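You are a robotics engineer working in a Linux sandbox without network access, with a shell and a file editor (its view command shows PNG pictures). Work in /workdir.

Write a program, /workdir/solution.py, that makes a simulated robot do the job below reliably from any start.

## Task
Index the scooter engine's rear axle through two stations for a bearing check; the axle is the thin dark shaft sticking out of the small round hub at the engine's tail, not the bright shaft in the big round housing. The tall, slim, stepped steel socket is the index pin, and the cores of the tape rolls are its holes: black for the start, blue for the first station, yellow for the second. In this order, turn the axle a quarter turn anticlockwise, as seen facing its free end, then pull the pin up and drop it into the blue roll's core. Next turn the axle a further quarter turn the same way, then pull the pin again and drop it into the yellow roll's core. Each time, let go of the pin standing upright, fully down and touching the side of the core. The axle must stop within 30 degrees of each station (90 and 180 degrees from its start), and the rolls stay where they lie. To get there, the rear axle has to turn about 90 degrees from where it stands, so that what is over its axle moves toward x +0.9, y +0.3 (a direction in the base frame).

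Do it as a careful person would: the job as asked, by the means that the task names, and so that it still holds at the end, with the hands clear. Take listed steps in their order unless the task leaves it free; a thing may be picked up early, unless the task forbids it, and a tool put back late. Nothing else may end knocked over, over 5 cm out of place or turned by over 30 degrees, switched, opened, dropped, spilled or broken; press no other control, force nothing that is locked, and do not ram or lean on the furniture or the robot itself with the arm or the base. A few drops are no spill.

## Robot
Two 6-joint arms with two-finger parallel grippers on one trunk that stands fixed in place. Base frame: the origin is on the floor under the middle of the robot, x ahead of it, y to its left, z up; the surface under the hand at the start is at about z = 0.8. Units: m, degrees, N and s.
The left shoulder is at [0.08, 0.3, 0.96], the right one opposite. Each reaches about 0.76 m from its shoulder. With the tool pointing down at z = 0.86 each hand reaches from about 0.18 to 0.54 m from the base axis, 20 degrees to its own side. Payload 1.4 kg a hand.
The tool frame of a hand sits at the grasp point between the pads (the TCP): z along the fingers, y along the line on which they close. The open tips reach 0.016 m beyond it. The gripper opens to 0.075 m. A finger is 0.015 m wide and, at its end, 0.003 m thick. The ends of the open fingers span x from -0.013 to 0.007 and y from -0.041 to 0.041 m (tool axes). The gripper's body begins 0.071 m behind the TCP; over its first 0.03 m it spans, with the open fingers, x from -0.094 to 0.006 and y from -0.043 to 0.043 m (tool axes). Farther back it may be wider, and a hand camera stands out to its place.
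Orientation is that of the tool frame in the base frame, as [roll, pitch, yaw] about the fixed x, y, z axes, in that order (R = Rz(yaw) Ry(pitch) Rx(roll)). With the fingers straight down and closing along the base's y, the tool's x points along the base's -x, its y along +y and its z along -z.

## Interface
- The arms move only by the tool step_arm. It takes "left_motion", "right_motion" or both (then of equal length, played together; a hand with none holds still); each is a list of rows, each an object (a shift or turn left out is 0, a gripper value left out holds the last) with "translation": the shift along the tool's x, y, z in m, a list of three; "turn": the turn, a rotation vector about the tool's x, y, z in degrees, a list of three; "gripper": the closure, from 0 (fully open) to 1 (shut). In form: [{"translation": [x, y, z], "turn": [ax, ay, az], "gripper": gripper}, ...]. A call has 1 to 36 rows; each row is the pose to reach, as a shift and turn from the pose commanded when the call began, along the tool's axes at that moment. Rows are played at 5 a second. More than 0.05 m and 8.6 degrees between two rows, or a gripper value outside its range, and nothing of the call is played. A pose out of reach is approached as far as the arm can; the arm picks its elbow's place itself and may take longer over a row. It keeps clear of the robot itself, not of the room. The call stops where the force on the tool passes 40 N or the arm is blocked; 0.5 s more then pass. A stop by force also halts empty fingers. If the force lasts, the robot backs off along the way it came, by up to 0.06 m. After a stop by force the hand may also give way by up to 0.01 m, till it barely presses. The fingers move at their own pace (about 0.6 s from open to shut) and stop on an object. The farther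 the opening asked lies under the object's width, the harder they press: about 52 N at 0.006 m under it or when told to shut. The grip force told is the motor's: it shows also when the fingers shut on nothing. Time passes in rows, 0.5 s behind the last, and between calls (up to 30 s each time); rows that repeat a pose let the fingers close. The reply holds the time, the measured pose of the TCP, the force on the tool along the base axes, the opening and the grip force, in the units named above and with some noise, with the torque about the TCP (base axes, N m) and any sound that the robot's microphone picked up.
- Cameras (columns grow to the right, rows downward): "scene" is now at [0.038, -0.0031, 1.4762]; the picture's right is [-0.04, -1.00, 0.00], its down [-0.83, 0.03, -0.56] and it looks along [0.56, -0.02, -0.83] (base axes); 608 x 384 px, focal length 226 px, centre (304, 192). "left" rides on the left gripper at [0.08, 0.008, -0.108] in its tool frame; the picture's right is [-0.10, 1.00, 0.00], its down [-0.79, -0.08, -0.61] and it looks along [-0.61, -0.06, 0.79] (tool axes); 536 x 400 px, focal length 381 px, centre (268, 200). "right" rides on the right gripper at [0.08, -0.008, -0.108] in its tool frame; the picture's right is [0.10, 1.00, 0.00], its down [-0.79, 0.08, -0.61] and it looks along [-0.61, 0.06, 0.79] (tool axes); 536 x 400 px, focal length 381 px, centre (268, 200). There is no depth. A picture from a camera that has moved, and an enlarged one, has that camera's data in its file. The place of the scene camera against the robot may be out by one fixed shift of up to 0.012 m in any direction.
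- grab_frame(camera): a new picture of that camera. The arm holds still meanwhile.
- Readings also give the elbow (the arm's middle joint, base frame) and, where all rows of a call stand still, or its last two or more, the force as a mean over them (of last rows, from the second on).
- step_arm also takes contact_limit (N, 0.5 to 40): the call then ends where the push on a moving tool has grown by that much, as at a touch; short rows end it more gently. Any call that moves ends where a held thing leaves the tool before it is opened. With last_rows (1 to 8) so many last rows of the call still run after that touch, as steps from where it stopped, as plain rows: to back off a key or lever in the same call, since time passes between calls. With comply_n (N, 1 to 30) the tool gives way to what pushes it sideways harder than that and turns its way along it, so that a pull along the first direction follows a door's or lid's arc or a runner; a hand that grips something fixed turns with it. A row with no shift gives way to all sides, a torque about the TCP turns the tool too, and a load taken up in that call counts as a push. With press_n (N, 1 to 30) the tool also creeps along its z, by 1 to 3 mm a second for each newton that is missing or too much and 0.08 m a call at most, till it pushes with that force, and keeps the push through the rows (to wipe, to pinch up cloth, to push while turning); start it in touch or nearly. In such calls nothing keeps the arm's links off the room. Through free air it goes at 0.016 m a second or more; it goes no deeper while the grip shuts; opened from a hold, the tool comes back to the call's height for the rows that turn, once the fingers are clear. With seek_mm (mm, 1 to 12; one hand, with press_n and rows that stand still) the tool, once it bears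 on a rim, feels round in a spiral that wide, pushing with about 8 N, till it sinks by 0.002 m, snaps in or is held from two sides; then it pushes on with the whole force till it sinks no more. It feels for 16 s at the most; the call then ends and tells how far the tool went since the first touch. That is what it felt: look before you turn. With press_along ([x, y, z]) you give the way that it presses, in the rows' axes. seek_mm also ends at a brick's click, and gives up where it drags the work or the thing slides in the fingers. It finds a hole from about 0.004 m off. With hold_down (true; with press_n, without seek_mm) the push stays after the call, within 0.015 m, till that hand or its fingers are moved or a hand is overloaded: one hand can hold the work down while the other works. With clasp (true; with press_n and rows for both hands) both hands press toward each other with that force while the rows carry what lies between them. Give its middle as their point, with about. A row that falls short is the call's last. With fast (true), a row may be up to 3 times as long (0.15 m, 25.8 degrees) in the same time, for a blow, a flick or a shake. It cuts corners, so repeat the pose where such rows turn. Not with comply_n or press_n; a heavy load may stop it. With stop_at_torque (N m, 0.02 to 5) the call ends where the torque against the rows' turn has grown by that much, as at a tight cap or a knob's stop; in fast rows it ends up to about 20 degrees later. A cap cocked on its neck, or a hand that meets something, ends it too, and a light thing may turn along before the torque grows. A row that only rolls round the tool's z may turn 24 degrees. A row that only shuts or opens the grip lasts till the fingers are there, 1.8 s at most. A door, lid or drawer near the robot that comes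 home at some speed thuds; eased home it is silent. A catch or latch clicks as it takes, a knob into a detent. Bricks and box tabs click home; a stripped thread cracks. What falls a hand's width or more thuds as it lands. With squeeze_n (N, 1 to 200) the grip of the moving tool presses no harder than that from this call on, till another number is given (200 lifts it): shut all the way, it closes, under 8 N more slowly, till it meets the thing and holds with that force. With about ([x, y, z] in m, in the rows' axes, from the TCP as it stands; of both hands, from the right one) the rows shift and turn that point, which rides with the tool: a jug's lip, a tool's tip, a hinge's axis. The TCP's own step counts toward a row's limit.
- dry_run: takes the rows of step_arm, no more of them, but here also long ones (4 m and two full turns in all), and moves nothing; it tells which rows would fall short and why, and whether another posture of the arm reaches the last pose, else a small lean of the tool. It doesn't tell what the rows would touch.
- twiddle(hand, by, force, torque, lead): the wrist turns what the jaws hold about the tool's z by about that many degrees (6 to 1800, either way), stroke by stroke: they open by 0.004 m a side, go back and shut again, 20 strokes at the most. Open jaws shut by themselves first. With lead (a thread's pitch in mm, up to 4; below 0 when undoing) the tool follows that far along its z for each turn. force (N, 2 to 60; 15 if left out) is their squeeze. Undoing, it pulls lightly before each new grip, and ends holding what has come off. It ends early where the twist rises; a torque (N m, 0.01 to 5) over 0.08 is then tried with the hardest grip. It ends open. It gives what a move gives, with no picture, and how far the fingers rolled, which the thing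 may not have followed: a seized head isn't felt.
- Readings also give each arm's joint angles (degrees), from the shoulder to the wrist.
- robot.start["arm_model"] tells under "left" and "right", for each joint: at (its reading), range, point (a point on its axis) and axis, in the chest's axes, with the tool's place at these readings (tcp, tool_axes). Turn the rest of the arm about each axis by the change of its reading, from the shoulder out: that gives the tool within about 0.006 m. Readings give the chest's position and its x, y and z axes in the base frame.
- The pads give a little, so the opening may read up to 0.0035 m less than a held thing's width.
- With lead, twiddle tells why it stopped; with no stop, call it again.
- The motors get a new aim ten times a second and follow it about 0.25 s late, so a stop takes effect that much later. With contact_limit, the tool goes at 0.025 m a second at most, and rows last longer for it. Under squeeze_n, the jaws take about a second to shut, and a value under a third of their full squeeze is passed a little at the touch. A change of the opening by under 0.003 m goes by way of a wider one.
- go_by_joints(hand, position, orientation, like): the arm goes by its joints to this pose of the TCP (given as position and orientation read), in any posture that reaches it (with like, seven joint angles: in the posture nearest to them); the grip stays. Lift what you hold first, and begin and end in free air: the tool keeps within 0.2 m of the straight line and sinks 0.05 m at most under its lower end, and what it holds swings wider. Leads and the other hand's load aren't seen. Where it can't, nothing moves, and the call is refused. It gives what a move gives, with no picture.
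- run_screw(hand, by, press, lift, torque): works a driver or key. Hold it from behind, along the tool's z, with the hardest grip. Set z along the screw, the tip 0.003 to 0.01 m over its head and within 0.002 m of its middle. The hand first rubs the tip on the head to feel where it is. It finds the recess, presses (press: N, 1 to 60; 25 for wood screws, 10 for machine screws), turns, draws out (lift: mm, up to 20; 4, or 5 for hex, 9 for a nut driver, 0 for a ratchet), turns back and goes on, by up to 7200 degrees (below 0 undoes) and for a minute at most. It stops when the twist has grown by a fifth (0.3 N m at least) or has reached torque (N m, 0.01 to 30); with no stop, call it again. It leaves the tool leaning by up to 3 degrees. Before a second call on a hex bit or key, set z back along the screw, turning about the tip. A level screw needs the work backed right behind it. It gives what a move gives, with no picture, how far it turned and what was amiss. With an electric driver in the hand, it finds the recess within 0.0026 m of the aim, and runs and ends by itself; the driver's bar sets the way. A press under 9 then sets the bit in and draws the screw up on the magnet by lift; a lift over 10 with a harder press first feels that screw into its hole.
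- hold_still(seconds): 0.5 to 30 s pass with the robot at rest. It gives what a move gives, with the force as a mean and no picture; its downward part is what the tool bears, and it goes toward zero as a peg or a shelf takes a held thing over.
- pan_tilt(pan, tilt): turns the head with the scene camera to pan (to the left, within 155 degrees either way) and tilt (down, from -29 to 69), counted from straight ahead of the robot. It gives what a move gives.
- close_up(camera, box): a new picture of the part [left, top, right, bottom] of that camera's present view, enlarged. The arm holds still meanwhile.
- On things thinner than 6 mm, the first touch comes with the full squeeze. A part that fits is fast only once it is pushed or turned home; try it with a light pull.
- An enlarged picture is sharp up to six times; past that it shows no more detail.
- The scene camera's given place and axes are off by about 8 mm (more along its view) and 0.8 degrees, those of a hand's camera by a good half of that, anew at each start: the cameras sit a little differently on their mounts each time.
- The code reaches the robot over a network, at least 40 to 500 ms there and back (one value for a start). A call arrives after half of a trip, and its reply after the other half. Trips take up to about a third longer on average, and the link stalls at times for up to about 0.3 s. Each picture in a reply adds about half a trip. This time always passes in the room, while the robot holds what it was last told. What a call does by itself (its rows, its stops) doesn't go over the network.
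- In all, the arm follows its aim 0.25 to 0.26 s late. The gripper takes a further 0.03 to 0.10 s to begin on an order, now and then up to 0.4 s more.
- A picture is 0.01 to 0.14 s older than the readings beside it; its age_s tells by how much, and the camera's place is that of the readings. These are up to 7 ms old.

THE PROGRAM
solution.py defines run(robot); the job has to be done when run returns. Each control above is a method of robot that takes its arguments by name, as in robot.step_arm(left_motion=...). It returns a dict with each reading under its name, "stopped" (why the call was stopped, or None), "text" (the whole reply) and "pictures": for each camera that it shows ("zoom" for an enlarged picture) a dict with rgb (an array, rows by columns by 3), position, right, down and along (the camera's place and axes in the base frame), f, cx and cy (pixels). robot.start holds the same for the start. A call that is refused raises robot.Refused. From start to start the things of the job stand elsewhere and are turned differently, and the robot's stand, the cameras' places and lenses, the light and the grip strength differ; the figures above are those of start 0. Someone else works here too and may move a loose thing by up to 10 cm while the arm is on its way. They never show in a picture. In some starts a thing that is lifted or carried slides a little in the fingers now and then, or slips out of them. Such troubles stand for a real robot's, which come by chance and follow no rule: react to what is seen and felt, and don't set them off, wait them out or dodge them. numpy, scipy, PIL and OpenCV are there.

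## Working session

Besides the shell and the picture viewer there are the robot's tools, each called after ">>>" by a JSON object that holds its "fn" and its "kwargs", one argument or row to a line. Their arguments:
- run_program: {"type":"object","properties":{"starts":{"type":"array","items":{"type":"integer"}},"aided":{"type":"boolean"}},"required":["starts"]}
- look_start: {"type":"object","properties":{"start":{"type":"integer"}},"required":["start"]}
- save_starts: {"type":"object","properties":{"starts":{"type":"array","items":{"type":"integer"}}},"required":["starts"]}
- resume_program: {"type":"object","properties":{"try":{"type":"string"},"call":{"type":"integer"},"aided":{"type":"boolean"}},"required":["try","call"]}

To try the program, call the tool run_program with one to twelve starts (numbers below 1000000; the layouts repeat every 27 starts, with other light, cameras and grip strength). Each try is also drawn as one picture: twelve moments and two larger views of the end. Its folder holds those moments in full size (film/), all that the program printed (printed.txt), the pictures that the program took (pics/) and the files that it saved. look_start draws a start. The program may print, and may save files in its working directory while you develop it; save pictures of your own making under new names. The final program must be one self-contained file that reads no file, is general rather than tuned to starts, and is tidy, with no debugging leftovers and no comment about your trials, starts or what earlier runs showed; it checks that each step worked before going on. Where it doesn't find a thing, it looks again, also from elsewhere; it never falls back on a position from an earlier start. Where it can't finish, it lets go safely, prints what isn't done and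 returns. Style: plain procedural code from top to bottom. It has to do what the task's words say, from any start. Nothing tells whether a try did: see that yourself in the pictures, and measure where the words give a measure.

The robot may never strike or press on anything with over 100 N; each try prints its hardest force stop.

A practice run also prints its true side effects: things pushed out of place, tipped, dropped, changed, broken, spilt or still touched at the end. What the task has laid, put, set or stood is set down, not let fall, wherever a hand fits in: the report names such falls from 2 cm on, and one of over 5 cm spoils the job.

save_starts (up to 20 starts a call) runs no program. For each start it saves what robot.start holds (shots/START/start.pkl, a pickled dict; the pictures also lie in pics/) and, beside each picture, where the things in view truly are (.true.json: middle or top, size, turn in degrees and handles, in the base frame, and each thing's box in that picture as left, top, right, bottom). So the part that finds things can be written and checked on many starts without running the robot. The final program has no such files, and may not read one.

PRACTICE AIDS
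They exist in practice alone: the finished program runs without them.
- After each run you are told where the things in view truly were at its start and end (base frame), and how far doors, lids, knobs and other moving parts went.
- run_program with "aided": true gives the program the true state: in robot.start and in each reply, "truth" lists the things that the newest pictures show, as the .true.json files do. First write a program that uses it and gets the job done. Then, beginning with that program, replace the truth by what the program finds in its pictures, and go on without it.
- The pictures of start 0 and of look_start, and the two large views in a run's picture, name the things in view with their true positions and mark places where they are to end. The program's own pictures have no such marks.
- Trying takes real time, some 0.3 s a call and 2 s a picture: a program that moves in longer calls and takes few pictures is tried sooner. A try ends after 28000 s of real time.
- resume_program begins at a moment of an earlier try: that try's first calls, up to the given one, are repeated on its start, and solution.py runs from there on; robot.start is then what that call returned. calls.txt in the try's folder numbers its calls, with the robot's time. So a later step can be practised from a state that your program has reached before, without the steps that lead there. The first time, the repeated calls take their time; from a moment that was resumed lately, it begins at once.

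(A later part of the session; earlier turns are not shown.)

>>> {"fn": "run_program", "kwargs": {
  "starts": [156,157,158,159,160,161,162,163,164,165,166,167],
  "aided": false
}}

```text
start 156: the program ran to its end; ended at 270 s after 240 calls; force stops 1, the hardest at 40 N; side effects: none; picture: runs/060_start156/film.png
truly, at the start (base frame, m): rear axle middle [0.708, -0.087, 0.909], turned to 0.0 degrees (shut 0.0, open 360.0); deep socket middle [0.4, 0.25, 0.84], turned -90.0 degrees; insulating tape middle [0.415, 0.073, 0.809], turned 166.0 degrees; insulating tape middle [0.288, 0.068, 0.809], turned -49.0 degrees; lighter flint wheel middle [0.276, -0.437, 0.865], turned to -0.0 degrees (shut 0.0, open 360.0); lighter gas key middle [0.271, -0.439, 0.859], slid to -0.0 (shut 0.0, open 0.003); lighter middle [0.279, -0.437, 0.834], turned -165.0 degrees; insulating tape middle [0.4, 0.25, 0.809], turned -90.0 degrees; clear box lid middle [0.331, -0.603, 0.854], turned to 69.0 degrees (shut 0.0, open 170.0); centre stand middle [0.362, -0.256, 0.905], turned to -0.0 degrees (shut 85.0, open 0.0); ratchet middle [0.388, -0.522, 0.811], turned 129.0 degrees; crankcase bolt middle [0.406, -0.233, 1.082], turned -161.0 degrees; clear plastic box middle [0.313, -0.62, 0.811], turned 132.0 degrees; crankcase bolt middle [0.452, -0.207, 1.145], turned -161.0 degrees; grease brush middle [0.58, 0.34, 0.808], turned 2.0 degrees; crankshaft middle [0.464, -0.178, 1.063], turned to 0.0 degrees (shut 0.0, open 360.0)
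truly, at the end (base frame, m): rear axle middle [0.708, -0.087, 0.909], turned to 178.8 degrees (shut 0.0, open 360.0); deep socket middle [0.288, 0.073, 0.84], turned -124.0 degrees; insulating tape middle [0.411, 0.076, 0.809], turned 166.0 degrees; insulating tape middle [0.285, 0.068, 0.809], turned -53.0 degrees; lighter flint wheel middle [0.276, -0.437, 0.865], turned to -0.0 degrees (shut 0.0, open 360.0); lighter gas key middle [0.271, -0.439, 0.859], slid to -0.0 (shut 0.0, open 0.003); lighter middle [0.279, -0.437, 0.834], turned -165.0 degrees; centre stand middle [0.362, -0.256, 0.905], turned to -0.0 degrees (shut 85.0, open 0.0); engine spark plug middle [0.354, -0.296, 1.173], turned to 0.0 degrees (shut 0.0, open 360.0); crankcase bolt middle [0.406, -0.233, 1.082], turned -161.0 degrees; insulating tape middle [0.4, 0.25, 0.809], turned -90.0 degrees; clear box lid middle [0.331, -0.603, 0.854], turned to 69.0 degrees (shut 0.0, open 170.0); ratchet middle [0.388, -0.522, 0.811], turned 129.0 degrees; crankcase bolt middle [0.452, -0.207, 1.145], turned -161.0 degrees; crankshaft middle [0.464, -0.178, 1.063], turned to 0.0 degrees (shut 0.0, open 360.0); clear plastic box middle [0.313, -0.62, 0.811], turned 132.0 degrees
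truly, parts that move: rear axle turns from 0 (shut) to 360 (open) degrees: 0 at the start, 0 to 178.8 on the way, 178.8 at the end; lighter flint wheel turns from 0 (shut) to 360 (open) degrees: -0 at the start, -0 to -0 on the way, -0 at the end; lighter gas key slides from 0 (shut) to 3 (open) mm: -0 at the start, -0 to -0 on the way, -0 at the end; clear box lid turns from 0 (shut) to 170 (open) degrees: 69 at the start, 69 to 69 on the way, 69 at the end; centre stand turns from 85 (shut) to 0 (open) degrees: -0 at the start, -0 to -0 on the way, -0 at the end; crankshaft turns from 0 (shut) to 360 (open) degrees: 0 at the start, 0 to 0 on the way, 0 at the end; engine spark plug turns from 0 (shut) to 360 (open) degrees: 0 at the start, 0 to 0 on the way, 0 at the end; pliers handle turns from -3 (shut) to 28 (open) degrees: -0 at the start, -0 to -0 on the way, -0 at the end
Done.

start 157: the program ran to its end; ended at 329 s after 290 calls; force stops 0; side effects: none; picture: runs/060_start157/film.png
truly, at the start (base frame, m): rear axle middle [0.708, -0.237, 0.909], turned to 0.0 degrees (shut 0.0, open 360.0); deep socket middle [0.4, 0.1, 0.84], turned -90.0 degrees; insulating tape middle [0.308, -0.119, 0.809], turned -90.0 degrees; insulating tape middle [0.399, -0.148, 0.809], turned -7.0 degrees; grey hose middle [0.534, -0.158, 0.844]; centre stand middle [0.362, -0.406, 0.905], turned to -0.0 degrees (shut 85.0, open 0.0); gearbox cover middle [0.547, 0.389, 0.807], turned -86.0 degrees; short string of old sealant middle [0.461, -0.398, 0.802]; long string of old sealant middle [0.454, -0.403, 0.802]; insulating tape middle [0.4, 0.1, 0.809], turned -90.0 degrees; grease brush middle [0.58, 0.19, 0.808], turned 2.0 degrees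; water pump pliers middle [0.581, -0.384, 0.809], turned -90.0 degrees; piston middle [0.62, 0.24, 0.823], turned -70.0 degrees; pliers handle middle [0.578, -0.368, 0.81], turned to -0.0 degrees (shut -3.0, open 28.0); battery pack latch middle [0.545, 0.5, 0.831], turned to -0.0 degrees (shut 0.0, open 14.0); carburettor float bowl middle [0.65, 0.32, 0.813], turned -78.0 degrees
truly, at the end (base frame, m): rear axle middle [0.708, -0.237, 0.909], turned to 179.9 degrees (shut 0.0, open 360.0); deep socket middle [0.398, -0.144, 0.84], turned -126.0 degrees; insulating tape middle [0.306, -0.12, 0.809], turned -91.0 degrees; insulating tape middle [0.4, -0.149, 0.809], turned -8.0 degrees; centre stand middle [0.362, -0.406, 0.905], turned to -0.0 degrees (shut 85.0, open 0.0); crankcase bolt middle [0.406, -0.383, 1.082], turned -161.0 degrees; engine spark plug middle [0.354, -0.446, 1.173], turned to 0.0 degrees (shut 0.0, open 360.0); lighter flint wheel middle [0.276, -0.587, 0.865], turned to -0.0 degrees (shut 0.0, open 360.0); lighter gas key middle [0.271, -0.589, 0.859], slid to -0.0 (shut 0.0, open 0.003); crankshaft middle [0.464, -0.328, 1.063], turned to 0.0 degrees (shut 0.0, open 360.0); lighter middle [0.279, -0.587, 0.834], turned -165.0 degrees; crankcase bolt middle [0.452, -0.357, 1.145], turned -161.0 degrees; crankcase bolt middle [0.505, -0.341, 1.102], turned -161.0 degrees; crankcase bolt middle [0.489, -0.346, 1.154], turned -161.0 degrees; long string of old sealant middle [0.454, -0.403, 0.802]; crankcase bolt middle [0.485, -0.382, 1.182], turned -161.0 degrees
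truly, parts that move: rear axle turns from 0 (shut) to 360 (open) degrees: 0 at the start, -0.3 to 179.9 on the way, 179.9 at the end; centre stand turns from 85 (shut) to 0 (open) degrees: -0 at the start, -0 to -0 on the way, -0 at the end; pliers handle turns from -3 (shut) to 28 (open) degrees: -0 at the start, -0 to -0 on the way, -0 at the end; battery pack latch turns from 0 (shut) to 14 (open) degrees: -0 at the start, -0 to -0 on the way, -0 at the end; engine spark plug turns from 0 (shut) to 360 (open) degrees: 0 at the start, 0 to 0 on the way, 0 at the end; crankshaft turns from 0 (shut) to 360 (open) degrees: 0 at the start, 0 to 0 on the way, 0 at the end; lighter flint wheel turns from 0 (shut) to 360 (open) degrees: -0 at the start, -0 to -0 on the way, -0 at the end; lighter gas key slides from 0 (shut) to 3 (open) mm: -0 at the start, -0 to -0 on the way, -0 at the end
Trouble: the pin has slid too far in the fingers
Done.

start 158: the program ran to its end; ended at 337 s after 256 calls; force stops 0; side effects: none; picture: runs/060_start158/film.png
truly, at the start (base frame, m): rear axle middle [0.708, -0.187, 0.909], turned to 0.0 degrees (shut 0.0, open 360.0); deep socket middle [0.4, 0.15, 0.84], turned -90.0 degrees; insulating tape middle [0.365, 0.033, 0.809], turned -157.0 degrees; insulating tape middle [0.311, -0.1, 0.809], turned 114.0 degrees; centre stand middle [0.362, -0.356, 0.905], turned to -0.0 degrees (shut 85.0, open 0.0); short string of old sealant middle [0.461, -0.348, 0.802]; long string of old sealant middle [0.454, -0.353, 0.802]; insulating tape middle [0.4, 0.15, 0.809], turned -90.0 degrees; grey hose middle [0.534, -0.108, 0.844]; water pump pliers middle [0.581, -0.334, 0.809], turned -90.0 degrees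; grease brush middle [0.58, 0.24, 0.808], turned 2.0 degrees; gearbox cover middle [0.547, 0.439, 0.807], turned -86.0 degrees; pliers handle middle [0.578, -0.318, 0.81], turned to -0.0 degrees (shut -3.0, open 28.0); piston middle [0.62, 0.29, 0.823], turned -70.0 degrees; scooter engine middle [0.581, -0.376, 1.034], turned -161.0 degrees; carburettor float bowl middle [0.65, 0.37, 0.813], turned -78.0 degrees
truly, at the end (base frame, m): rear axle middle [0.708, -0.187, 0.909], turned to 184.6 degrees (shut 0.0, open 360.0); deep socket middle [0.314, -0.095, 0.84], turned -125.0 degrees; insulating tape middle [0.362, 0.035, 0.809], turned -156.0 degrees; insulating tape middle [0.31, -0.099, 0.809], turned 113.0 degrees; centre stand middle [0.362, -0.356, 0.905], turned to -0.0 degrees (shut 85.0, open 0.0); engine spark plug middle [0.354, -0.396, 1.173], turned to 0.0 degrees (shut 0.0, open 360.0); lighter middle [0.279, -0.537, 0.834], turned -165.0 degrees; crankshaft middle [0.464, -0.278, 1.063], turned to -0.1 degrees (shut 0.0, open 360.0); long string of old sealant middle [0.454, -0.353, 0.802]; short string of old sealant middle [0.461, -0.348, 0.802]; insulating tape middle [0.397, 0.151, 0.809], turned -90.0 degrees; ratchet middle [0.388, -0.622, 0.811], turned 129.0 degrees; scooter engine middle [0.581, -0.376, 1.034], turned -161.0 degrees; clear box lid middle [0.331, -0.703, 0.854], turned to 69.0 degrees (shut 0.0, open 170.0); water pump pliers middle [0.581, -0.334, 0.809], turned -90.0 degrees; gearbox cover middle [0.547, 0.439, 0.807], turned -86.0 degrees
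truly, parts that move: rear axle turns from 0 (shut) to 360 (open) degrees: 0 at the start, -0.1 to 184.6 on the way, 184.6 at the end; centre stand turns from 85 (shut) to 0 (open) degrees: -0 at the start, -0 to -0 on the way, -0 at the end; pliers handle turns from -3 (shut) to 28 (open) degrees: -0 at the start, -0 to -0 on the way, -0 at the end; engine spark plug turns from 0 (shut) to 360 (open) degrees: 0 at the start, 0 to 0 on the way, 0 at the end; clear box lid turns from 0 (shut) to 170 (open) degrees: 69 at the start, 69 to 69 on the way, 69 at the end; crankshaft turns from 0 (shut) to 360 (open) degrees: -0.1 at the start, -0.1 to -0.1 on the way, -0.1 at the end; battery pack latch turns from 0 (shut) to 14 (open) degrees: -0 at the start, -0 to -0 on the way, -0 at the end; ratchet socket turns from 0 (shut) to 360 (open) degrees: 0 at the start, 0 to 0 on the way, 0 at the end
Done.

start 159: the program ran to its end; ended at 256 s after 210 calls; force stops 0; side effects: none; picture: runs/060_start159/film.png
truly, at the start (base frame, m): rear axle middle [0.708, -0.137, 0.909], turned to 0.0 degrees (shut 0.0, open 360.0); deep socket middle [0.4, 0.2, 0.84], turned -90.0 degrees; insulating tape middle [0.385, 0.083, 0.809], turned 95.0 degrees; insulating tape middle [0.387, -0.023, 0.809], turned 15.0 degrees; lighter flint wheel middle [0.276, -0.487, 0.865], turned to -0.0 degrees (shut 0.0, open 360.0); lighter gas key middle [0.271, -0.489, 0.859], slid to -0.0 (shut 0.0, open 0.003); lighter middle [0.279, -0.487, 0.834], turned -165.0 degrees; engine spark plug middle [0.354, -0.346, 1.173], turned to 0.0 degrees (shut 0.0, open 360.0); centre stand middle [0.362, -0.306, 0.905], turned to -0.0 degrees (shut 85.0, open 0.0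); crankcase bolt middle [0.406, -0.283, 1.082], turned -161.0 degrees; insulating tape middle [0.4, 0.2, 0.809], turned -90.0 degrees; clear box lid middle [0.331, -0.653, 0.854], turned to 69.0 degrees (shut 0.0, open 170.0); ratchet middle [0.388, -0.572, 0.811], turned 129.0 degrees; crankcase bolt middle [0.452, -0.257, 1.145], turned -161.0 degrees; clear plastic box middle [0.313, -0.67, 0.811], turned 132.0 degrees; crankshaft middle [0.464, -0.228, 1.063], turned to 0.0 degrees (shut 0.0, open 360.0)
truly, at the end (base frame, m): rear axle middle [0.708, -0.137, 0.909], turned to 173.8 degrees (shut 0.0, open 360.0); deep socket middle [0.392, -0.023, 0.84], turned -124.0 degrees; insulating tape middle [0.384, 0.083, 0.809], turned 97.0 degrees; insulating tape middle [0.388, -0.025, 0.809], turned 17.0 degrees; lighter flint wheel middle [0.276, -0.487, 0.865], turned to -0.0 degrees (shut 0.0, open 360.0); lighter gas key middle [0.271, -0.489, 0.859], slid to -0.0 (shut 0.0, open 0.003); centre stand middle [0.362, -0.306, 0.905], turned to -0.0 degrees (shut 85.0, open 0.0); engine spark plug middle [0.354, -0.346, 1.173], turned to 0.0 degrees (shut 0.0, open 360.0); lighter middle [0.279, -0.487, 0.834], turned -165.0 degrees; crankcase bolt middle [0.406, -0.283, 1.082], turned -161.0 degrees; crankshaft middle [0.464, -0.228, 1.063], turned to 0.0 degrees (shut 0.0, open 360.0); crankcase bolt middle [0.452, -0.257, 1.145], turned -161.0 degrees; insulating tape middle [0.398, 0.2, 0.809], turned -90.0 degrees; long string of old sealant middle [0.454, -0.303, 0.802]; ratchet middle [0.388, -0.572, 0.811], turned 129.0 degrees; short string of old sealant middle [0.461, -0.298, 0.802]
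truly, parts that move: rear axle turns from 0 (shut) to 360 (open) degrees: 0 at the start, 0 to 173.8 on the way, 173.8 at the end; lighter flint wheel turns from 0 (shut) to 360 (open) degrees: -0 at the start, -0 to -0 on the way, -0 at the end; lighter gas key slides from 0 (shut) to 3 (open) mm: -0 at the start, -0 to -0 on the way, -0 at the end; engine spark plug turns from 0 (shut) to 360 (open) degrees: 0 at the start, 0 to 0 on the way, 0 at the end; centre stand turns from 85 (shut) to 0 (open) degrees: -0 at the start, -0 to -0 on the way, -0 at the end; clear box lid turns from 0 (shut) to 170 (open) degrees: 69 at the start, 69 to 69 on the way, 69 at the end; crankshaft turns from 0 (shut) to 360 (open) degrees: 0 at the start, 0 to 0 on the way, 0 at the end; ratchet reversing lever turns from -25 (shut) to 25 (open) degrees: 25 at the start, 25 to 25 on the way, 25 at the end
Done.

start 160: the program ran to its end; ended at 279 s after 246 calls; force stops 0; side effects: none; picture: runs/060_start160/film.png
truly, at the start (base frame, m): rear axle middle [0.758, -0.187, 0.909], turned to 0.0 degrees (shut 0.0, open 360.0); deep socket middle [0.45, 0.15, 0.84], turned -90.0 degrees; insulating tape middle [0.358, 0.145, 0.809], turned 63.0 degrees; insulating tape middle [0.345, -0.085, 0.809], turned -74.0 degrees; centre stand middle [0.412, -0.356, 0.905], turned to -0.0 degrees (shut 85.0, open 0.0); insulating tape middle [0.45, 0.15, 0.809], turned -90.0 degrees; long string of old sealant middle [0.504, -0.353, 0.802]; grey hose middle [0.584, -0.108, 0.844]; water pump pliers middle [0.631, -0.334, 0.809], turned -90.0 degrees; grease brush middle [0.63, 0.24, 0.808], turned 2.0 degrees; gearbox cover middle [0.597, 0.439, 0.807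], turned -86.0 degrees; pliers handle middle [0.628, -0.318, 0.81], turned to -0.0 degrees (shut -3.0, open 28.0); piston middle [0.67, 0.29, 0.823], turned -70.0 degrees; crankcase bolt middle [0.502, -0.307, 1.145], turned -161.0 degrees; scooter engine middle [0.631, -0.376, 1.034], turned -161.0 degrees; carburettor float bowl middle [0.7, 0.37, 0.813], turned -78.0 degrees
truly, at the end (base frame, m): rear axle middle [0.758, -0.187, 0.909], turned to 181.5 degrees (shut 0.0, open 360.0); deep socket middle [0.348, -0.084, 0.84], turned -124.0 degrees; insulating tape middle [0.353, 0.148, 0.809], turned 64.0 degrees; insulating tape middle [0.344, -0.086, 0.809], turned -71.0 degrees; centre stand middle [0.412, -0.356, 0.905], turned to -0.0 degrees (shut 85.0, open 0.0); lighter flint wheel middle [0.326, -0.537, 0.865], turned to -0.0 degrees (shut 0.0, open 360.0); lighter gas key middle [0.321, -0.539, 0.859], slid to -0.0 (shut 0.0, open 0.003); engine spark plug middle [0.404, -0.396, 1.173], turned to 0.0 degrees (shut 0.0, open 360.0); lighter middle [0.329, -0.537, 0.834], turned -165.0 degrees; crankshaft middle [0.514, -0.278, 1.063], turned to 0.0 degrees (shut 0.0, open 360.0); long string of old sealant middle [0.504, -0.353, 0.802]; short string of old sealant middle [0.511, -0.348, 0.802]; insulating tape middle [0.448, 0.151, 0.809], turned -90.0 degrees; ratchet middle [0.438, -0.622, 0.811], turned 129.0 degrees; clear box lid middle [0.381, -0.703, 0.854], turned to 69.0 degrees (shut 0.0, open 170.0); scooter engine middle [0.631, -0.376, 1.034], turned -161.0 degrees
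truly, parts that move: rear axle turns from 0 (shut) to 360 (open) degrees: 0 at the start, 0 to 181.6 on the way, 181.5 at the end; centre stand turns from 85 (shut) to 0 (open) degrees: -0 at the start, -0 to -0 on the way, -0 at the end; pliers handle turns from -3 (shut) to 28 (open) degrees: -0 at the start, -0 to -0 on the way, -0 at the end; engine spark plug turns from 0 (shut) to 360 (open) degrees: 0 at the start, 0 to 0 on the way, 0 at the end; crankshaft turns from 0 (shut) to 360 (open) degrees: 0 at the start, 0 to 0 on the way, 0 at the end; clear box lid turns from 0 (shut) to 170 (open) degrees: 69 at the start, 69 to 69 on the way, 69 at the end; lighter flint wheel turns from 0 (shut) to 360 (open) degrees: -0 at the start, -0 to -0 on the way, -0 at the end; lighter gas key slides from 0 (shut) to 3 (open) mm: -0 at the start, -0 to -0 on the way, -0 at the end
Done.

start 161: the program ran to its end; ended at 387 s after 246 calls; force stops 0; side effects: none; picture: runs/060_start161/film.png
truly, at the start (base frame, m): rear axle middle [0.708, -0.137, 0.909], turned to 0.0 degrees (shut 0.0, open 360.0); deep socket middle [0.4, 0.2, 0.84], turned -90.0 degrees; insulating tape middle [0.359, 0.1, 0.809], turned 174.0 degrees; insulating tape middle [0.413, -0.021, 0.809], turned 169.0 degrees; lighter flint wheel middle [0.276, -0.487, 0.865], turned to -0.0 degrees (shut 0.0, open 360.0); lighter gas key middle [0.271, -0.489, 0.859], slid to -0.0 (shut 0.0, open 0.003); engine spark plug middle [0.354, -0.346, 1.173], turned to -0.0 degrees (shut 0.0, open 360.0); lighter middle [0.279, -0.487, 0.834], turned -165.0 degrees; centre stand middle [0.362, -0.306, 0.905], turned to -0.0 degrees (shut 85.0, open 0.0); crankcase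 bolt middle [0.406, -0.283, 1.082], turned -160.0 degrees; insulating tape middle [0.4, 0.2, 0.809], turned -90.0 degrees; clear box lid middle [0.331, -0.653, 0.854], turned to 69.0 degrees (shut 0.0, open 170.0); ratchet middle [0.388, -0.572, 0.811], turned 129.0 degrees; crankcase bolt middle [0.452, -0.258, 1.145], turned -160.0 degrees; crankshaft middle [0.464, -0.228, 1.063], turned to 0.0 degrees (shut 0.0, open 360.0); clear plastic box middle [0.313, -0.67, 0.811], turned 132.0 degrees
truly, at the end (base frame, m): rear axle middle [0.708, -0.137, 0.909], turned to 179.3 degrees (shut 0.0, open 360.0); deep socket middle [0.416, -0.019, 0.84], turned -120.0 degrees; insulating tape middle [0.356, 0.101, 0.809], turned 171.0 degrees; insulating tape middle [0.412, -0.023, 0.809], turned 170.0 degrees; centre stand middle [0.362, -0.306, 0.905], turned to -0.0 degrees (shut 85.0, open 0.0); lighter flint wheel middle [0.276, -0.487, 0.865], turned to -0.0 degrees (shut 0.0, open 360.0); lighter gas key middle [0.271, -0.489, 0.859], slid to -0.0 (shut 0.0, open 0.003); engine spark plug middle [0.354, -0.346, 1.173], turned to 0.0 degrees (shut 0.0, open 360.0); lighter middle [0.279, -0.487, 0.834], turned -165.0 degrees; crankcase bolt middle [0.406, -0.283, 1.082], turned -160.0 degrees; crankshaft middle [0.464, -0.228, 1.063], turned to 0.0 degrees (shut 0.0, open 360.0); crankcase bolt middle [0.452, -0.258, 1.145], turned -160.0 degrees; insulating tape middle [0.397, 0.201, 0.809], turned -90.0 degrees; long string of old sealant middle [0.454, -0.303, 0.802]; short string of old sealant middle [0.461, -0.298, 0.802]; crankcase bolt middle [0.485, -0.282, 1.182], turned -160.0 degrees
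truly, parts that move: rear axle turns from 0 (shut) to 360 (open) degrees: 0 at the start, 0 to 179.4 on the way, 179.3 at the end; lighter flint wheel turns from 0 (shut) to 360 (open) degrees: -0 at the start, -0 to -0 on the way, -0 at the end; lighter gas key slides from 0 (shut) to 3 (open) mm: -0 at the start, -0 to -0 on the way, -0 at the end; engine spark plug turns from 0 (shut) to 360 (open) degrees: -0 at the start, -0 to -0 on the way, 0 at the end; centre stand turns from 85 (shut) to 0 (open) degrees: -0 at the start, -0 to -0 on the way, -0 at the end; clear box lid turns from 0 (shut) to 170 (open) degrees: 69 at the start, 69 to 69 on the way, 69 at the end; crankshaft turns from 0 (shut) to 360 (open) degrees: 0 at the start, 0 to 0 on the way, 0 at the end; pliers handle turns from -3 (shut) to 28 (open) degrees: -0 at the start, -0 to -0 on the way, -0 at the end
Done.

start 162: the program ran to its end; ended at 384 s after 271 calls; force stops 0; side effects: none; picture: runs/060_start162/film.png
truly, at the start (base frame, m): rear axle middle [0.758, -0.287, 0.909], turned to 0.0 degrees (shut 0.0, open 360.0); deep socket middle [0.45, 0.05, 0.84], turned -90.0 degrees; insulating tape middle [0.345, -0.037, 0.809], turned -49.0 degrees; insulating tape middle [0.378, -0.164, 0.809], turned 148.0 degrees; centre stand middle [0.412, -0.456, 0.905], turned to -0.0 degrees (shut 85.0, open 0.0); long string of old sealant middle [0.504, -0.453, 0.802]; short string of old sealant middle [0.511, -0.448, 0.802]; grey hose middle [0.584, -0.208, 0.844]; gearbox cover middle [0.597, 0.339, 0.807], turned -86.0 degrees; water pump pliers middle [0.631, -0.434, 0.809], turned -90.0 degrees; insulating tape middle [0.45, 0.05, 0.809], turned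 -90.0 degrees; pliers handle middle [0.628, -0.418, 0.81], turned to -0.0 degrees (shut -3.0, open 28.0); grease brush middle [0.63, 0.14, 0.808], turned 2.0 degrees; crankcase bolt middle [0.502, -0.407, 1.145], turned -161.0 degrees; piston middle [0.67, 0.19, 0.823], turned -70.0 degrees; battery pack middle [0.65, 0.45, 0.822], turned -90.0 degrees
truly, at the end (base frame, m): rear axle middle [0.758, -0.287, 0.909], turned to 182.0 degrees (shut 0.0, open 360.0); deep socket middle [0.374, -0.163, 0.84], turned -127.0 degrees; insulating tape middle [0.344, -0.037, 0.809], turned -48.0 degrees; insulating tape middle [0.378, -0.166, 0.809], turned 148.0 degrees; centre stand middle [0.412, -0.456, 0.905], turned to -0.0 degrees (shut 85.0, open 0.0); crankcase bolt middle [0.456, -0.433, 1.082], turned -161.0 degrees; engine spark plug middle [0.404, -0.496, 1.173], turned to 0.0 degrees (shut 0.0, open 360.0); crankshaft middle [0.514, -0.378, 1.063], turned to 0.0 degrees (shut 0.0, open 360.0); crankcase bolt middle [0.502, -0.407, 1.145], turned -161.0 degrees; lighter middle [0.329, -0.637, 0.834], turned -165.0 degrees; crankcase bolt middle [0.539, -0.396, 1.154], turned -161.0 degrees; long string of old sealant middle [0.504, -0.453, 0.802]; crankcase bolt middle [0.535, -0.432, 1.182], turned -161.0 degrees; short string of old sealant middle [0.511, -0.448, 0.802]
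truly, parts that move: rear axle turns from 0 (shut) to 360 (open) degrees: 0 at the start, 0 to 182 on the way, 182 at the end; centre stand turns from 85 (shut) to 0 (open) degrees: -0 at the start, -0 to -0 on the way, -0 at the end; pliers handle turns from -3 (shut) to 28 (open) degrees: -0 at the start, -0 to -0 on the way, -0 at the end; engine spark plug turns from 0 (shut) to 360 (open) degrees: 0 at the start, 0 to 0 on the way, 0 at the end; crankshaft turns from 0 (shut) to 360 (open) degrees: 0 at the start, 0 to 0 on the way, 0 at the end
Done.

start 163: the program ran to its end; ended at 367 s after 239 calls; force stops 0; side effects: none; picture: runs/060_start163/film.png
truly, at the start (base frame, m): rear axle middle [0.708, -0.087, 0.909], turned to 0.0 degrees (shut 0.0, open 360.0); deep socket middle [0.4, 0.25, 0.84], turned -90.0 degrees; insulating tape middle [0.344, 0.126, 0.809], turned -45.0 degrees; insulating tape middle [0.356, 0.014, 0.809], turned 30.0 degrees; lighter flint wheel middle [0.276, -0.437, 0.865], turned to -0.0 degrees (shut 0.0, open 360.0); lighter gas key middle [0.271, -0.439, 0.859], slid to -0.0 (shut 0.0, open 0.003); lighter middle [0.279, -0.437, 0.834], turned -165.0 degrees; clear box lid middle [0.331, -0.603, 0.854], turned to 69.0 degrees (shut 0.0, open 170.0); insulating tape middle [0.4, 0.25, 0.809], turned -90.0 degrees; centre stand middle [0.362, -0.256, 0.905], turned to -0.0 degrees (shut 85.0, open 0.0); ratchet middle [0.388, -0.522, 0.811], turned 129.0 degrees; clear plastic box middle [0.313, -0.62, 0.811], turned 132.0 degrees; crankcase bolt middle [0.406, -0.233, 1.082], turned -161.0 degrees; ratchet socket middle [0.447, -0.565, 0.811], turned to 0.0 degrees (shut 0.0, open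 360.0); grease brush middle [0.58, 0.34, 0.808], turned 2.0 degrees; crankcase bolt middle [0.452, -0.207, 1.145], turned -161.0 degrees
truly, at the end (base frame, m): rear axle middle [0.708, -0.087, 0.909], turned to 175.5 degrees (shut 0.0, open 360.0); deep socket middle [0.355, 0.017, 0.84], turned -129.0 degrees; insulating tape middle [0.343, 0.127, 0.809], turned -44.0 degrees; insulating tape middle [0.353, 0.013, 0.809], turned 28.0 degrees; lighter flint wheel middle [0.276, -0.437, 0.865], turned to -0.0 degrees (shut 0.0, open 360.0); lighter gas key middle [0.271, -0.439, 0.859], slid to -0.0 (shut 0.0, open 0.003); lighter middle [0.279, -0.437, 0.834], turned -165.0 degrees; centre stand middle [0.362, -0.256, 0.905], turned to -0.0 degrees (shut 85.0, open 0.0); engine spark plug middle [0.354, -0.296, 1.173], turned to 0.0 degrees (shut 0.0, open 360.0); clear box lid middle [0.331, -0.603, 0.854], turned to 69.0 degrees (shut 0.0, open 170.0); insulating tape middle [0.398, 0.25, 0.809], turned -90.0 degrees; ratchet middle [0.388, -0.522, 0.811], turned 129.0 degrees; crankcase bolt middle [0.452, -0.207, 1.145], turned -161.0 degrees; clear plastic box middle [0.313, -0.62, 0.811], turned 132.0 degrees; crankshaft middle [0.464, -0.178, 1.063], turned to 0.0 degrees (shut 0.0, open 360.0); long string of old sealant middle [0.454, -0.253, 0.802]
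truly, parts that move: rear axle turns from 0 (shut) to 360 (open) degrees: 0 at the start, -0.1 to 175.6 on the way, 175.5 at the end; lighter flint wheel turns from 0 (shut) to 360 (open) degrees: -0 at the start, -0 to -0 on the way, -0 at the end; lighter gas key slides from 0 (shut) to 3 (open) mm: -0 at the start, -0 to -0 on the way, -0 at the end; clear box lid turns from 0 (shut) to 170 (open) degrees: 69 at the start, 69 to 69 on the way, 69 at the end; centre stand turns from 85 (shut) to 0 (open) degrees: -0 at the start, -0 to -0 on the way, -0 at the end; ratchet socket turns from 0 (shut) to 360 (open) degrees: 0 at the start, 0 to 0 on the way, 0 at the end; crankshaft turns from 0 (shut) to 360 (open) degrees: 0 at the start, 0 to 0 on the way, 0 at the end; engine spark plug turns from 0 (shut) to 360 (open) degrees: 0 at the start, 0 to 0 on the way, 0 at the end
Done.

start 164: the program ran to its end; ended at 308 s after 257 calls; force stops 0; side effects: none; picture: runs/060_start164/film.png
truly, at the start (base frame, m): rear axle middle [0.758, -0.187, 0.909], turned to 0.0 degrees (shut 0.0, open 360.0); deep socket middle [0.45, 0.15, 0.84], turned -90.0 degrees; insulating tape middle [0.378, 0.02, 0.809], turned -2.0 degrees; insulating tape middle [0.361, -0.092, 0.809], turned 110.0 degrees; centre stand middle [0.412, -0.356, 0.905], turned to -0.0 degrees (shut 85.0, open 0.0); insulating tape middle [0.45, 0.15, 0.809], turned -90.0 degrees; long string of old sealant middle [0.504, -0.353, 0.802]; short string of old sealant middle [0.511, -0.348, 0.802]; grey hose middle [0.584, -0.108, 0.844]; water pump pliers middle [0.631, -0.334, 0.809], turned -90.0 degrees; grease brush middle [0.63, 0.24, 0.808], turned 2.0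 degrees; gearbox cover middle [0.597, 0.439, 0.807], turned -86.0 degrees; pliers handle middle [0.628, -0.318, 0.81], turned to -0.0 degrees (shut -3.0, open 28.0); piston middle [0.67, 0.29, 0.823], turned -70.0 degrees; scooter engine middle [0.631, -0.376, 1.034], turned -161.0 degrees; carburettor float bowl middle [0.7, 0.37, 0.813], turned -78.0 degrees
truly, at the end (base frame, m): rear axle middle [0.758, -0.187, 0.909], turned to 180.9 degrees (shut 0.0, open 360.0); deep socket middle [0.361, -0.089, 0.84], turned -120.0 degrees; insulating tape middle [0.376, 0.024, 0.809], turned -2.0 degrees; insulating tape middle [0.357, -0.093, 0.809], turned 111.0 degrees; centre stand middle [0.412, -0.356, 0.905], turned to -0.0 degrees (shut 85.0, open 0.0); lighter flint wheel middle [0.326, -0.537, 0.865], turned to -0.0 degrees (shut 0.0, open 360.0); lighter gas key middle [0.321, -0.539, 0.859], slid to -0.0 (shut 0.0, open 0.003); engine spark plug middle [0.404, -0.396, 1.173], turned to 0.0 degrees (shut 0.0, open 360.0); lighter middle [0.329, -0.537, 0.834], turned -165.0 degrees; crankshaft middle [0.514, -0.278, 1.063], turned to 0.0 degrees (shut 0.0, open 360.0); crankcase bolt middle [0.502, -0.307, 1.145], turned -161.0 degrees; long string of old sealant middle [0.504, -0.353, 0.802]; short string of old sealant middle [0.511, -0.348, 0.802]; crankcase bolt middle [0.535, -0.332, 1.182], turned -161.0 degrees; insulating tape middle [0.449, 0.15, 0.809], turned -90.0 degrees; ratchet middle [0.438, -0.622, 0.811], turned 129.0 degrees
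truly, parts that move: rear axle turns from 0 (shut) to 360 (open) degrees: 0 at the start, 0 to 180.9 on the way, 180.9 at the end; centre stand turns from 85 (shut) to 0 (open) degrees: -0 at the start, -0 to -0 on the way, -0 at the end; pliers handle turns from -3 (shut) to 28 (open) degrees: -0 at the start, -0 to -0 on the way, -0 at the end; battery pack latch turns from 0 (shut) to 14 (open) degrees: -0 at the start, -0 to -0 on the way, -0 at the end; engine spark plug turns from 0 (shut) to 360 (open) degrees: 0 at the start, 0 to 0 on the way, 0 at the end; clear box lid turns from 0 (shut) to 170 (open) degrees: 69 at the start, 69 to 69 on the way, 69 at the end; crankshaft turns from 0 (shut) to 360 (open) degrees: 0 at the start, 0 to 0 on the way, 0 at the end; lighter flint wheel turns from 0 (shut) to 360 (open) degrees: -0 at the start, -0 to -0 on the way, -0 at the end
Done.

start 165: the program ran to its end; ended at 396 s after 313 calls; force stops 0; side effects: none; picture: runs/060_start165/film.png
truly, at the start (base frame, m): rear axle middle [0.758, -0.287, 0.909], turned to 0.0 degrees (shut 0.0, open 360.0); deep socket middle [0.45, 0.05, 0.84], turned -90.0 degrees; insulating tape middle [0.355, -0.097, 0.809], turned -97.0 degrees; insulating tape middle [0.347, -0.198, 0.809], turned -52.0 degrees; centre stand middle [0.412, -0.456, 0.905], turned to -0.0 degrees (shut 85.0, open 0.0); long string of old sealant middle [0.504, -0.453, 0.802]; short string of old sealant middle [0.511, -0.448, 0.802]; grey hose middle [0.584, -0.208, 0.844]; gearbox cover middle [0.597, 0.339, 0.807], turned -86.0 degrees; water pump pliers middle [0.631, -0.434, 0.809], turned -90.0 degrees; battery pack latch middle [0.595, 0.45,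 0.831], turned to -0.0 degrees (shut 0.0, open 14.0); insulating tape middle [0.45, 0.05, 0.809], turned -90.0 degrees; pliers handle middle [0.628, -0.418, 0.81], turned to -0.0 degrees (shut -3.0, open 28.0); grease brush middle [0.63, 0.14, 0.808], turned 2.0 degrees; piston middle [0.67, 0.19, 0.823], turned -70.0 degrees; battery pack middle [0.65, 0.45, 0.822], turned -90.0 degrees
truly, at the end (base frame, m): rear axle middle [0.758, -0.287, 0.909], turned to 176.9 degrees (shut 0.0, open 360.0); deep socket middle [0.348, -0.192, 0.84], turned -134.0 degrees; insulating tape middle [0.352, -0.099, 0.809], turned -99.0 degrees; insulating tape middle [0.348, -0.198, 0.809], turned -53.0 degrees; centre stand middle [0.412, -0.456, 0.905], turned to -0.0 degrees (shut 85.0, open 0.0); crankcase bolt middle [0.456, -0.433, 1.082], turned -161.0 degrees; engine spark plug middle [0.404, -0.496, 1.173], turned to 0.0 degrees (shut 0.0, open 360.0); crankshaft middle [0.514, -0.378, 1.063], turned to 0.0 degrees (shut 0.0, open 360.0); crankcase bolt middle [0.502, -0.407, 1.145], turned -161.0 degrees; lighter middle [0.329, -0.637, 0.834], turned -165.0 degrees; long string of old sealant middle [0.504, -0.453, 0.802]; crankcase bolt middle [0.535, -0.432, 1.182], turned -161.0 degrees; short string of old sealant middle [0.511, -0.448, 0.802]
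truly, parts that move: rear axle turns from 0 (shut) to 360 (open) degrees: 0 at the start, 0 to 176.9 on the way, 176.9 at the end; centre stand turns from 85 (shut) to 0 (open) degrees: -0 at the start, -0 to -0 on the way, -0 at the end; battery pack latch turns from 0 (shut) to 14 (open) degrees: -0 at the start, -0 to -0 on the way, -0 at the end; pliers handle turns from -3 (shut) to 28 (open) degrees: -0 at the start, -0 to -0 on the way, -0 at the end; engine spark plug turns from 0 (shut) to 360 (open) degrees: 0 at the start, 0 to 0 on the way, 0 at the end; crankshaft turns from 0 (shut) to 360 (open) degrees: 0 at the start, 0 to 0 on the way, 0 at the end
Trouble: the pin has slid too far in the fingers
Trouble: the pin has slid too far in the fingers
Done.

start 166: the program ran to its end; ended at 261 s after 218 calls; force stops 0; side effects: none; picture: runs/060_start166/film.png
truly, at the start (base frame, m): rear axle middle [0.758, -0.387, 0.909], turned to 0.0 degrees (shut 0.0, open 360.0); deep socket middle [0.45, -0.05, 0.84], turned -90.0 degrees; insulating tape middle [0.353, -0.15, 0.809], turned 175.0 degrees; insulating tape middle [0.376, -0.257, 0.809], turned -133.0 degrees; grey hose middle [0.584, -0.308, 0.844]; battery pack latch middle [0.595, 0.35, 0.831], turned to -0.0 degrees (shut 0.0, open 14.0); gearbox cover middle [0.597, 0.239, 0.807], turned -86.0 degrees; centre stand middle [0.412, -0.556, 0.905], turned to -0.0 degrees (shut 85.0, open 0.0); battery pack middle [0.65, 0.35, 0.822], turned -90.0 degrees; insulating tape middle [0.45, -0.05, 0.809], turned -90.0 degrees; crankshaft middle [0.514, -0.478, 1.063], turned to 0.0 degrees (shut 0.0, open 360.0); blue rag middle [0.616, 0.458, 0.803], its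 own corners [[0.544, 0.514, 0.803], [0.564, 0.386, 0.803], [0.69, 0.402, 0.805], [0.671, 0.53, 0.804]], 100% lying open; water pump pliers middle [0.631, -0.534, 0.809], turned -90.0 degrees; new spark plug middle [0.59, 0.547, 0.81], turned -82.0 degrees; pliers handle middle [0.628, -0.518, 0.81], turned to -0.0 degrees (shut -3.0, open 28.0); carburettor float bowl middle [0.7, 0.17, 0.813], turned -78.0 degrees
truly, at the end (base frame, m): rear axle middle [0.758, -0.387, 0.909], turned to 177.8 degrees (shut 0.0, open 360.0); deep socket middle [0.377, -0.251, 0.84], turned -117.0 degrees; insulating tape middle [0.351, -0.151, 0.809], turned 175.0 degrees; insulating tape middle [0.377, -0.257, 0.809], turned -132.0 degrees; centre stand middle [0.412, -0.556, 0.905], turned to -0.0 degrees (shut 85.0, open 0.0); crankshaft middle [0.514, -0.478, 1.063], turned to 0.0 degrees (shut 0.0, open 360.0); engine spark plug middle [0.404, -0.596, 1.173], turned to 0.0 degrees (shut 0.0, open 360.0); lighter flint wheel middle [0.326, -0.737, 0.865], turned to -0.0 degrees (shut 0.0, open 360.0); lighter gas key middle [0.321, -0.739, 0.859], slid to -0.0 (shut 0.0, open 0.003); long string of old sealant middle [0.504, -0.553, 0.802]; short string of old sealant middle [0.511, -0.548, 0.802]; lighter middle [0.329, -0.737, 0.834], turned -165.0 degrees; grey hose middle [0.584, -0.308, 0.844]
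truly, parts that move: rear axle turns from 0 (shut) to 360 (open) degrees: 0 at the start, 0 to 177.8 on the way, 177.8 at the end; battery pack latch turns from 0 (shut) to 14 (open) degrees: -0 at the start, -0 to -0 on the way, -0 at the end; centre stand turns from 85 (shut) to 0 (open) degrees: -0 at the start, -0 to -0 on the way, -0 at the end; crankshaft turns from 0 (shut) to 360 (open) degrees: 0 at the start, 0 to 0 on the way, 0 at the end; pliers handle turns from -3 (shut) to 28 (open) degrees: -0 at the start, -0 to -0 on the way, -0 at the end; engine spark plug turns from 0 (shut) to 360 (open) degrees: 0 at the start, 0 to 0 on the way, 0 at the end; ultrasonic cleaner start button slides from 0 (shut) to 3 (open) mm: -0 at the start, -0 to -0 on the way, -0 at the end; lighter flint wheel turns from 0 (shut) to 360 (open) degrees: -0 at the start, -0 to -0 on the way, -0 at the end
Done.

start 167: the program ran to its end; ended at 264 s after 219 calls; force stops 0; side effects: none; picture: runs/060_start167/film.png
truly, at the start (base frame, m): rear axle middle [0.708, -0.237, 0.909], turned to 0.0 degrees (shut 0.0, open 360.0); deep socket middle [0.4, 0.1, 0.84], turned -90.0 degrees; insulating tape middle [0.356, -0.01, 0.809], turned -53.0 degrees; insulating tape middle [0.291, -0.122, 0.809], turned 176.0 degrees; grey hose middle [0.534, -0.158, 0.844]; centre stand middle [0.362, -0.406, 0.905], turned to -0.0 degrees (shut 85.0, open 0.0); gearbox cover middle [0.547, 0.389, 0.807], turned -86.0 degrees; short string of old sealant middle [0.461, -0.398, 0.802]; long string of old sealant middle [0.454, -0.403, 0.802]; insulating tape middle [0.4, 0.1, 0.809], turned -90.0 degrees; grease brush middle [0.58, 0.19, 0.808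], turned 2.0 degrees; water pump pliers middle [0.581, -0.384, 0.809], turned -90.0 degrees; piston middle [0.62, 0.24, 0.823], turned -70.0 degrees; pliers handle middle [0.578, -0.368, 0.81], turned to -0.0 degrees (shut -3.0, open 28.0); battery pack latch middle [0.545, 0.5, 0.831], turned to -0.0 degrees (shut 0.0, open 14.0); carburettor float bowl middle [0.65, 0.32, 0.813], turned -78.0 degrees
truly, at the end (base frame, m): rear axle middle [0.708, -0.237, 0.909], turned to 180.8 degrees (shut 0.0, open 360.0); deep socket middle [0.294, -0.123, 0.84], turned -122.0 degrees; insulating tape middle [0.355, -0.006, 0.809], turned -52.0 degrees; insulating tape middle [0.289, -0.124, 0.809], turned 177.0 degrees; centre stand middle [0.362, -0.406, 0.905], turned to -0.0 degrees (shut 85.0, open 0.0); crankcase bolt middle [0.406, -0.383, 1.082], turned -161.0 degrees; lighter flint wheel middle [0.276, -0.587, 0.865], turned to -0.0 degrees (shut 0.0, open 360.0); lighter gas key middle [0.271, -0.589, 0.859], slid to -0.0 (shut 0.0, open 0.003); crankshaft middle [0.464, -0.328, 1.063], turned to 0.0 degrees (shut 0.0, open 360.0); lighter middle [0.279, -0.587, 0.834], turned -165.0 degrees; crankcase bolt middle [0.452, -0.357, 1.145], turned -161.0 degrees; crankcase bolt middle [0.505, -0.341, 1.102], turned -161.0 degrees; crankcase bolt middle [0.489, -0.346, 1.154], turned -161.0 degrees; long string of old sealant middle [0.454, -0.403, 0.802]; crankcase bolt middle [0.485, -0.382, 1.182], turned -161.0 degrees; short string of old sealant middle [0.461, -0.398, 0.802]
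truly, parts that move: rear axle turns from 0 (shut) to 360 (open) degrees: 0 at the start, -0.1 to 180.8 on the way, 180.8 at the end; centre stand turns from 85 (shut) to 0 (open) degrees: -0 at the start, -0 to -0 on the way, -0 at the end; pliers handle turns from -3 (shut) to 28 (open) degrees: -0 at the start, -0 to -0 on the way, -0 at the end; battery pack latch turns from 0 (shut) to 14 (open) degrees: -0 at the start, -0 to -0 on the way, -0 at the end; crankshaft turns from 0 (shut) to 360 (open) degrees: 0 at the start, 0 to 0 on the way, 0 at the end; lighter flint wheel turns from 0 (shut) to 360 (open) degrees: -0 at the start, -0 to -0 on the way, -0 at the end; lighter gas key slides from 0 (shut) to 3 (open) mm: -0 at the start, -0 to -0 on the way, -0 at the end
Done.
```

```bash
cd /workdir && ls runs/060_start156 && grep -n -i -E "stop|force" runs/060_start156/calls.txt | head; head -5 runs/060_start156/calls.txt | cut -c1-250; cat t60.py; for s in 156 157 165; do python3 t60.py 060_start$s 2>&1 | tail -8; done
```

```text
calls.txt
film
film.png
pics
printed.txt
solution.py
1 2.8 s step_arm
2 5.6 s step_arm
3 6.9 s pan_tilt
4 7.0 s grab_frame
5 8.0 s close_up
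import glob,os,sys
for d in sorted(glob.glob(f'runs/{sys.argv[1]}_start*')):
    calls=[l.split() for l in open(d+'/calls.txt')]
    pc=[c for c in calls if c[3] in('grab_frame','close_up')]
    pics=[os.path.basename(p) for p in sorted(glob.glob(d+'/pics/*.png')) if not os.path.basename(p).startswith('000')]
    # pictures that belong to step_arm replies come in sets; list scene grabs by time gaps instead
    idx=[i for i in range(1,len(calls)-1) if calls[i][3]=='grab_frame' and calls[i+1][3]=='close_up' and calls[i-1][3]=='step_arm' and float(calls[i-1][1])-float(calls[i-2][1])>3.3 and float(calls[i+1][1])-float(calls[i][1])>0.55]
    print(d,len(pc),len(pics),[(calls[i][0],calls[i][1]) for i in idx])
```

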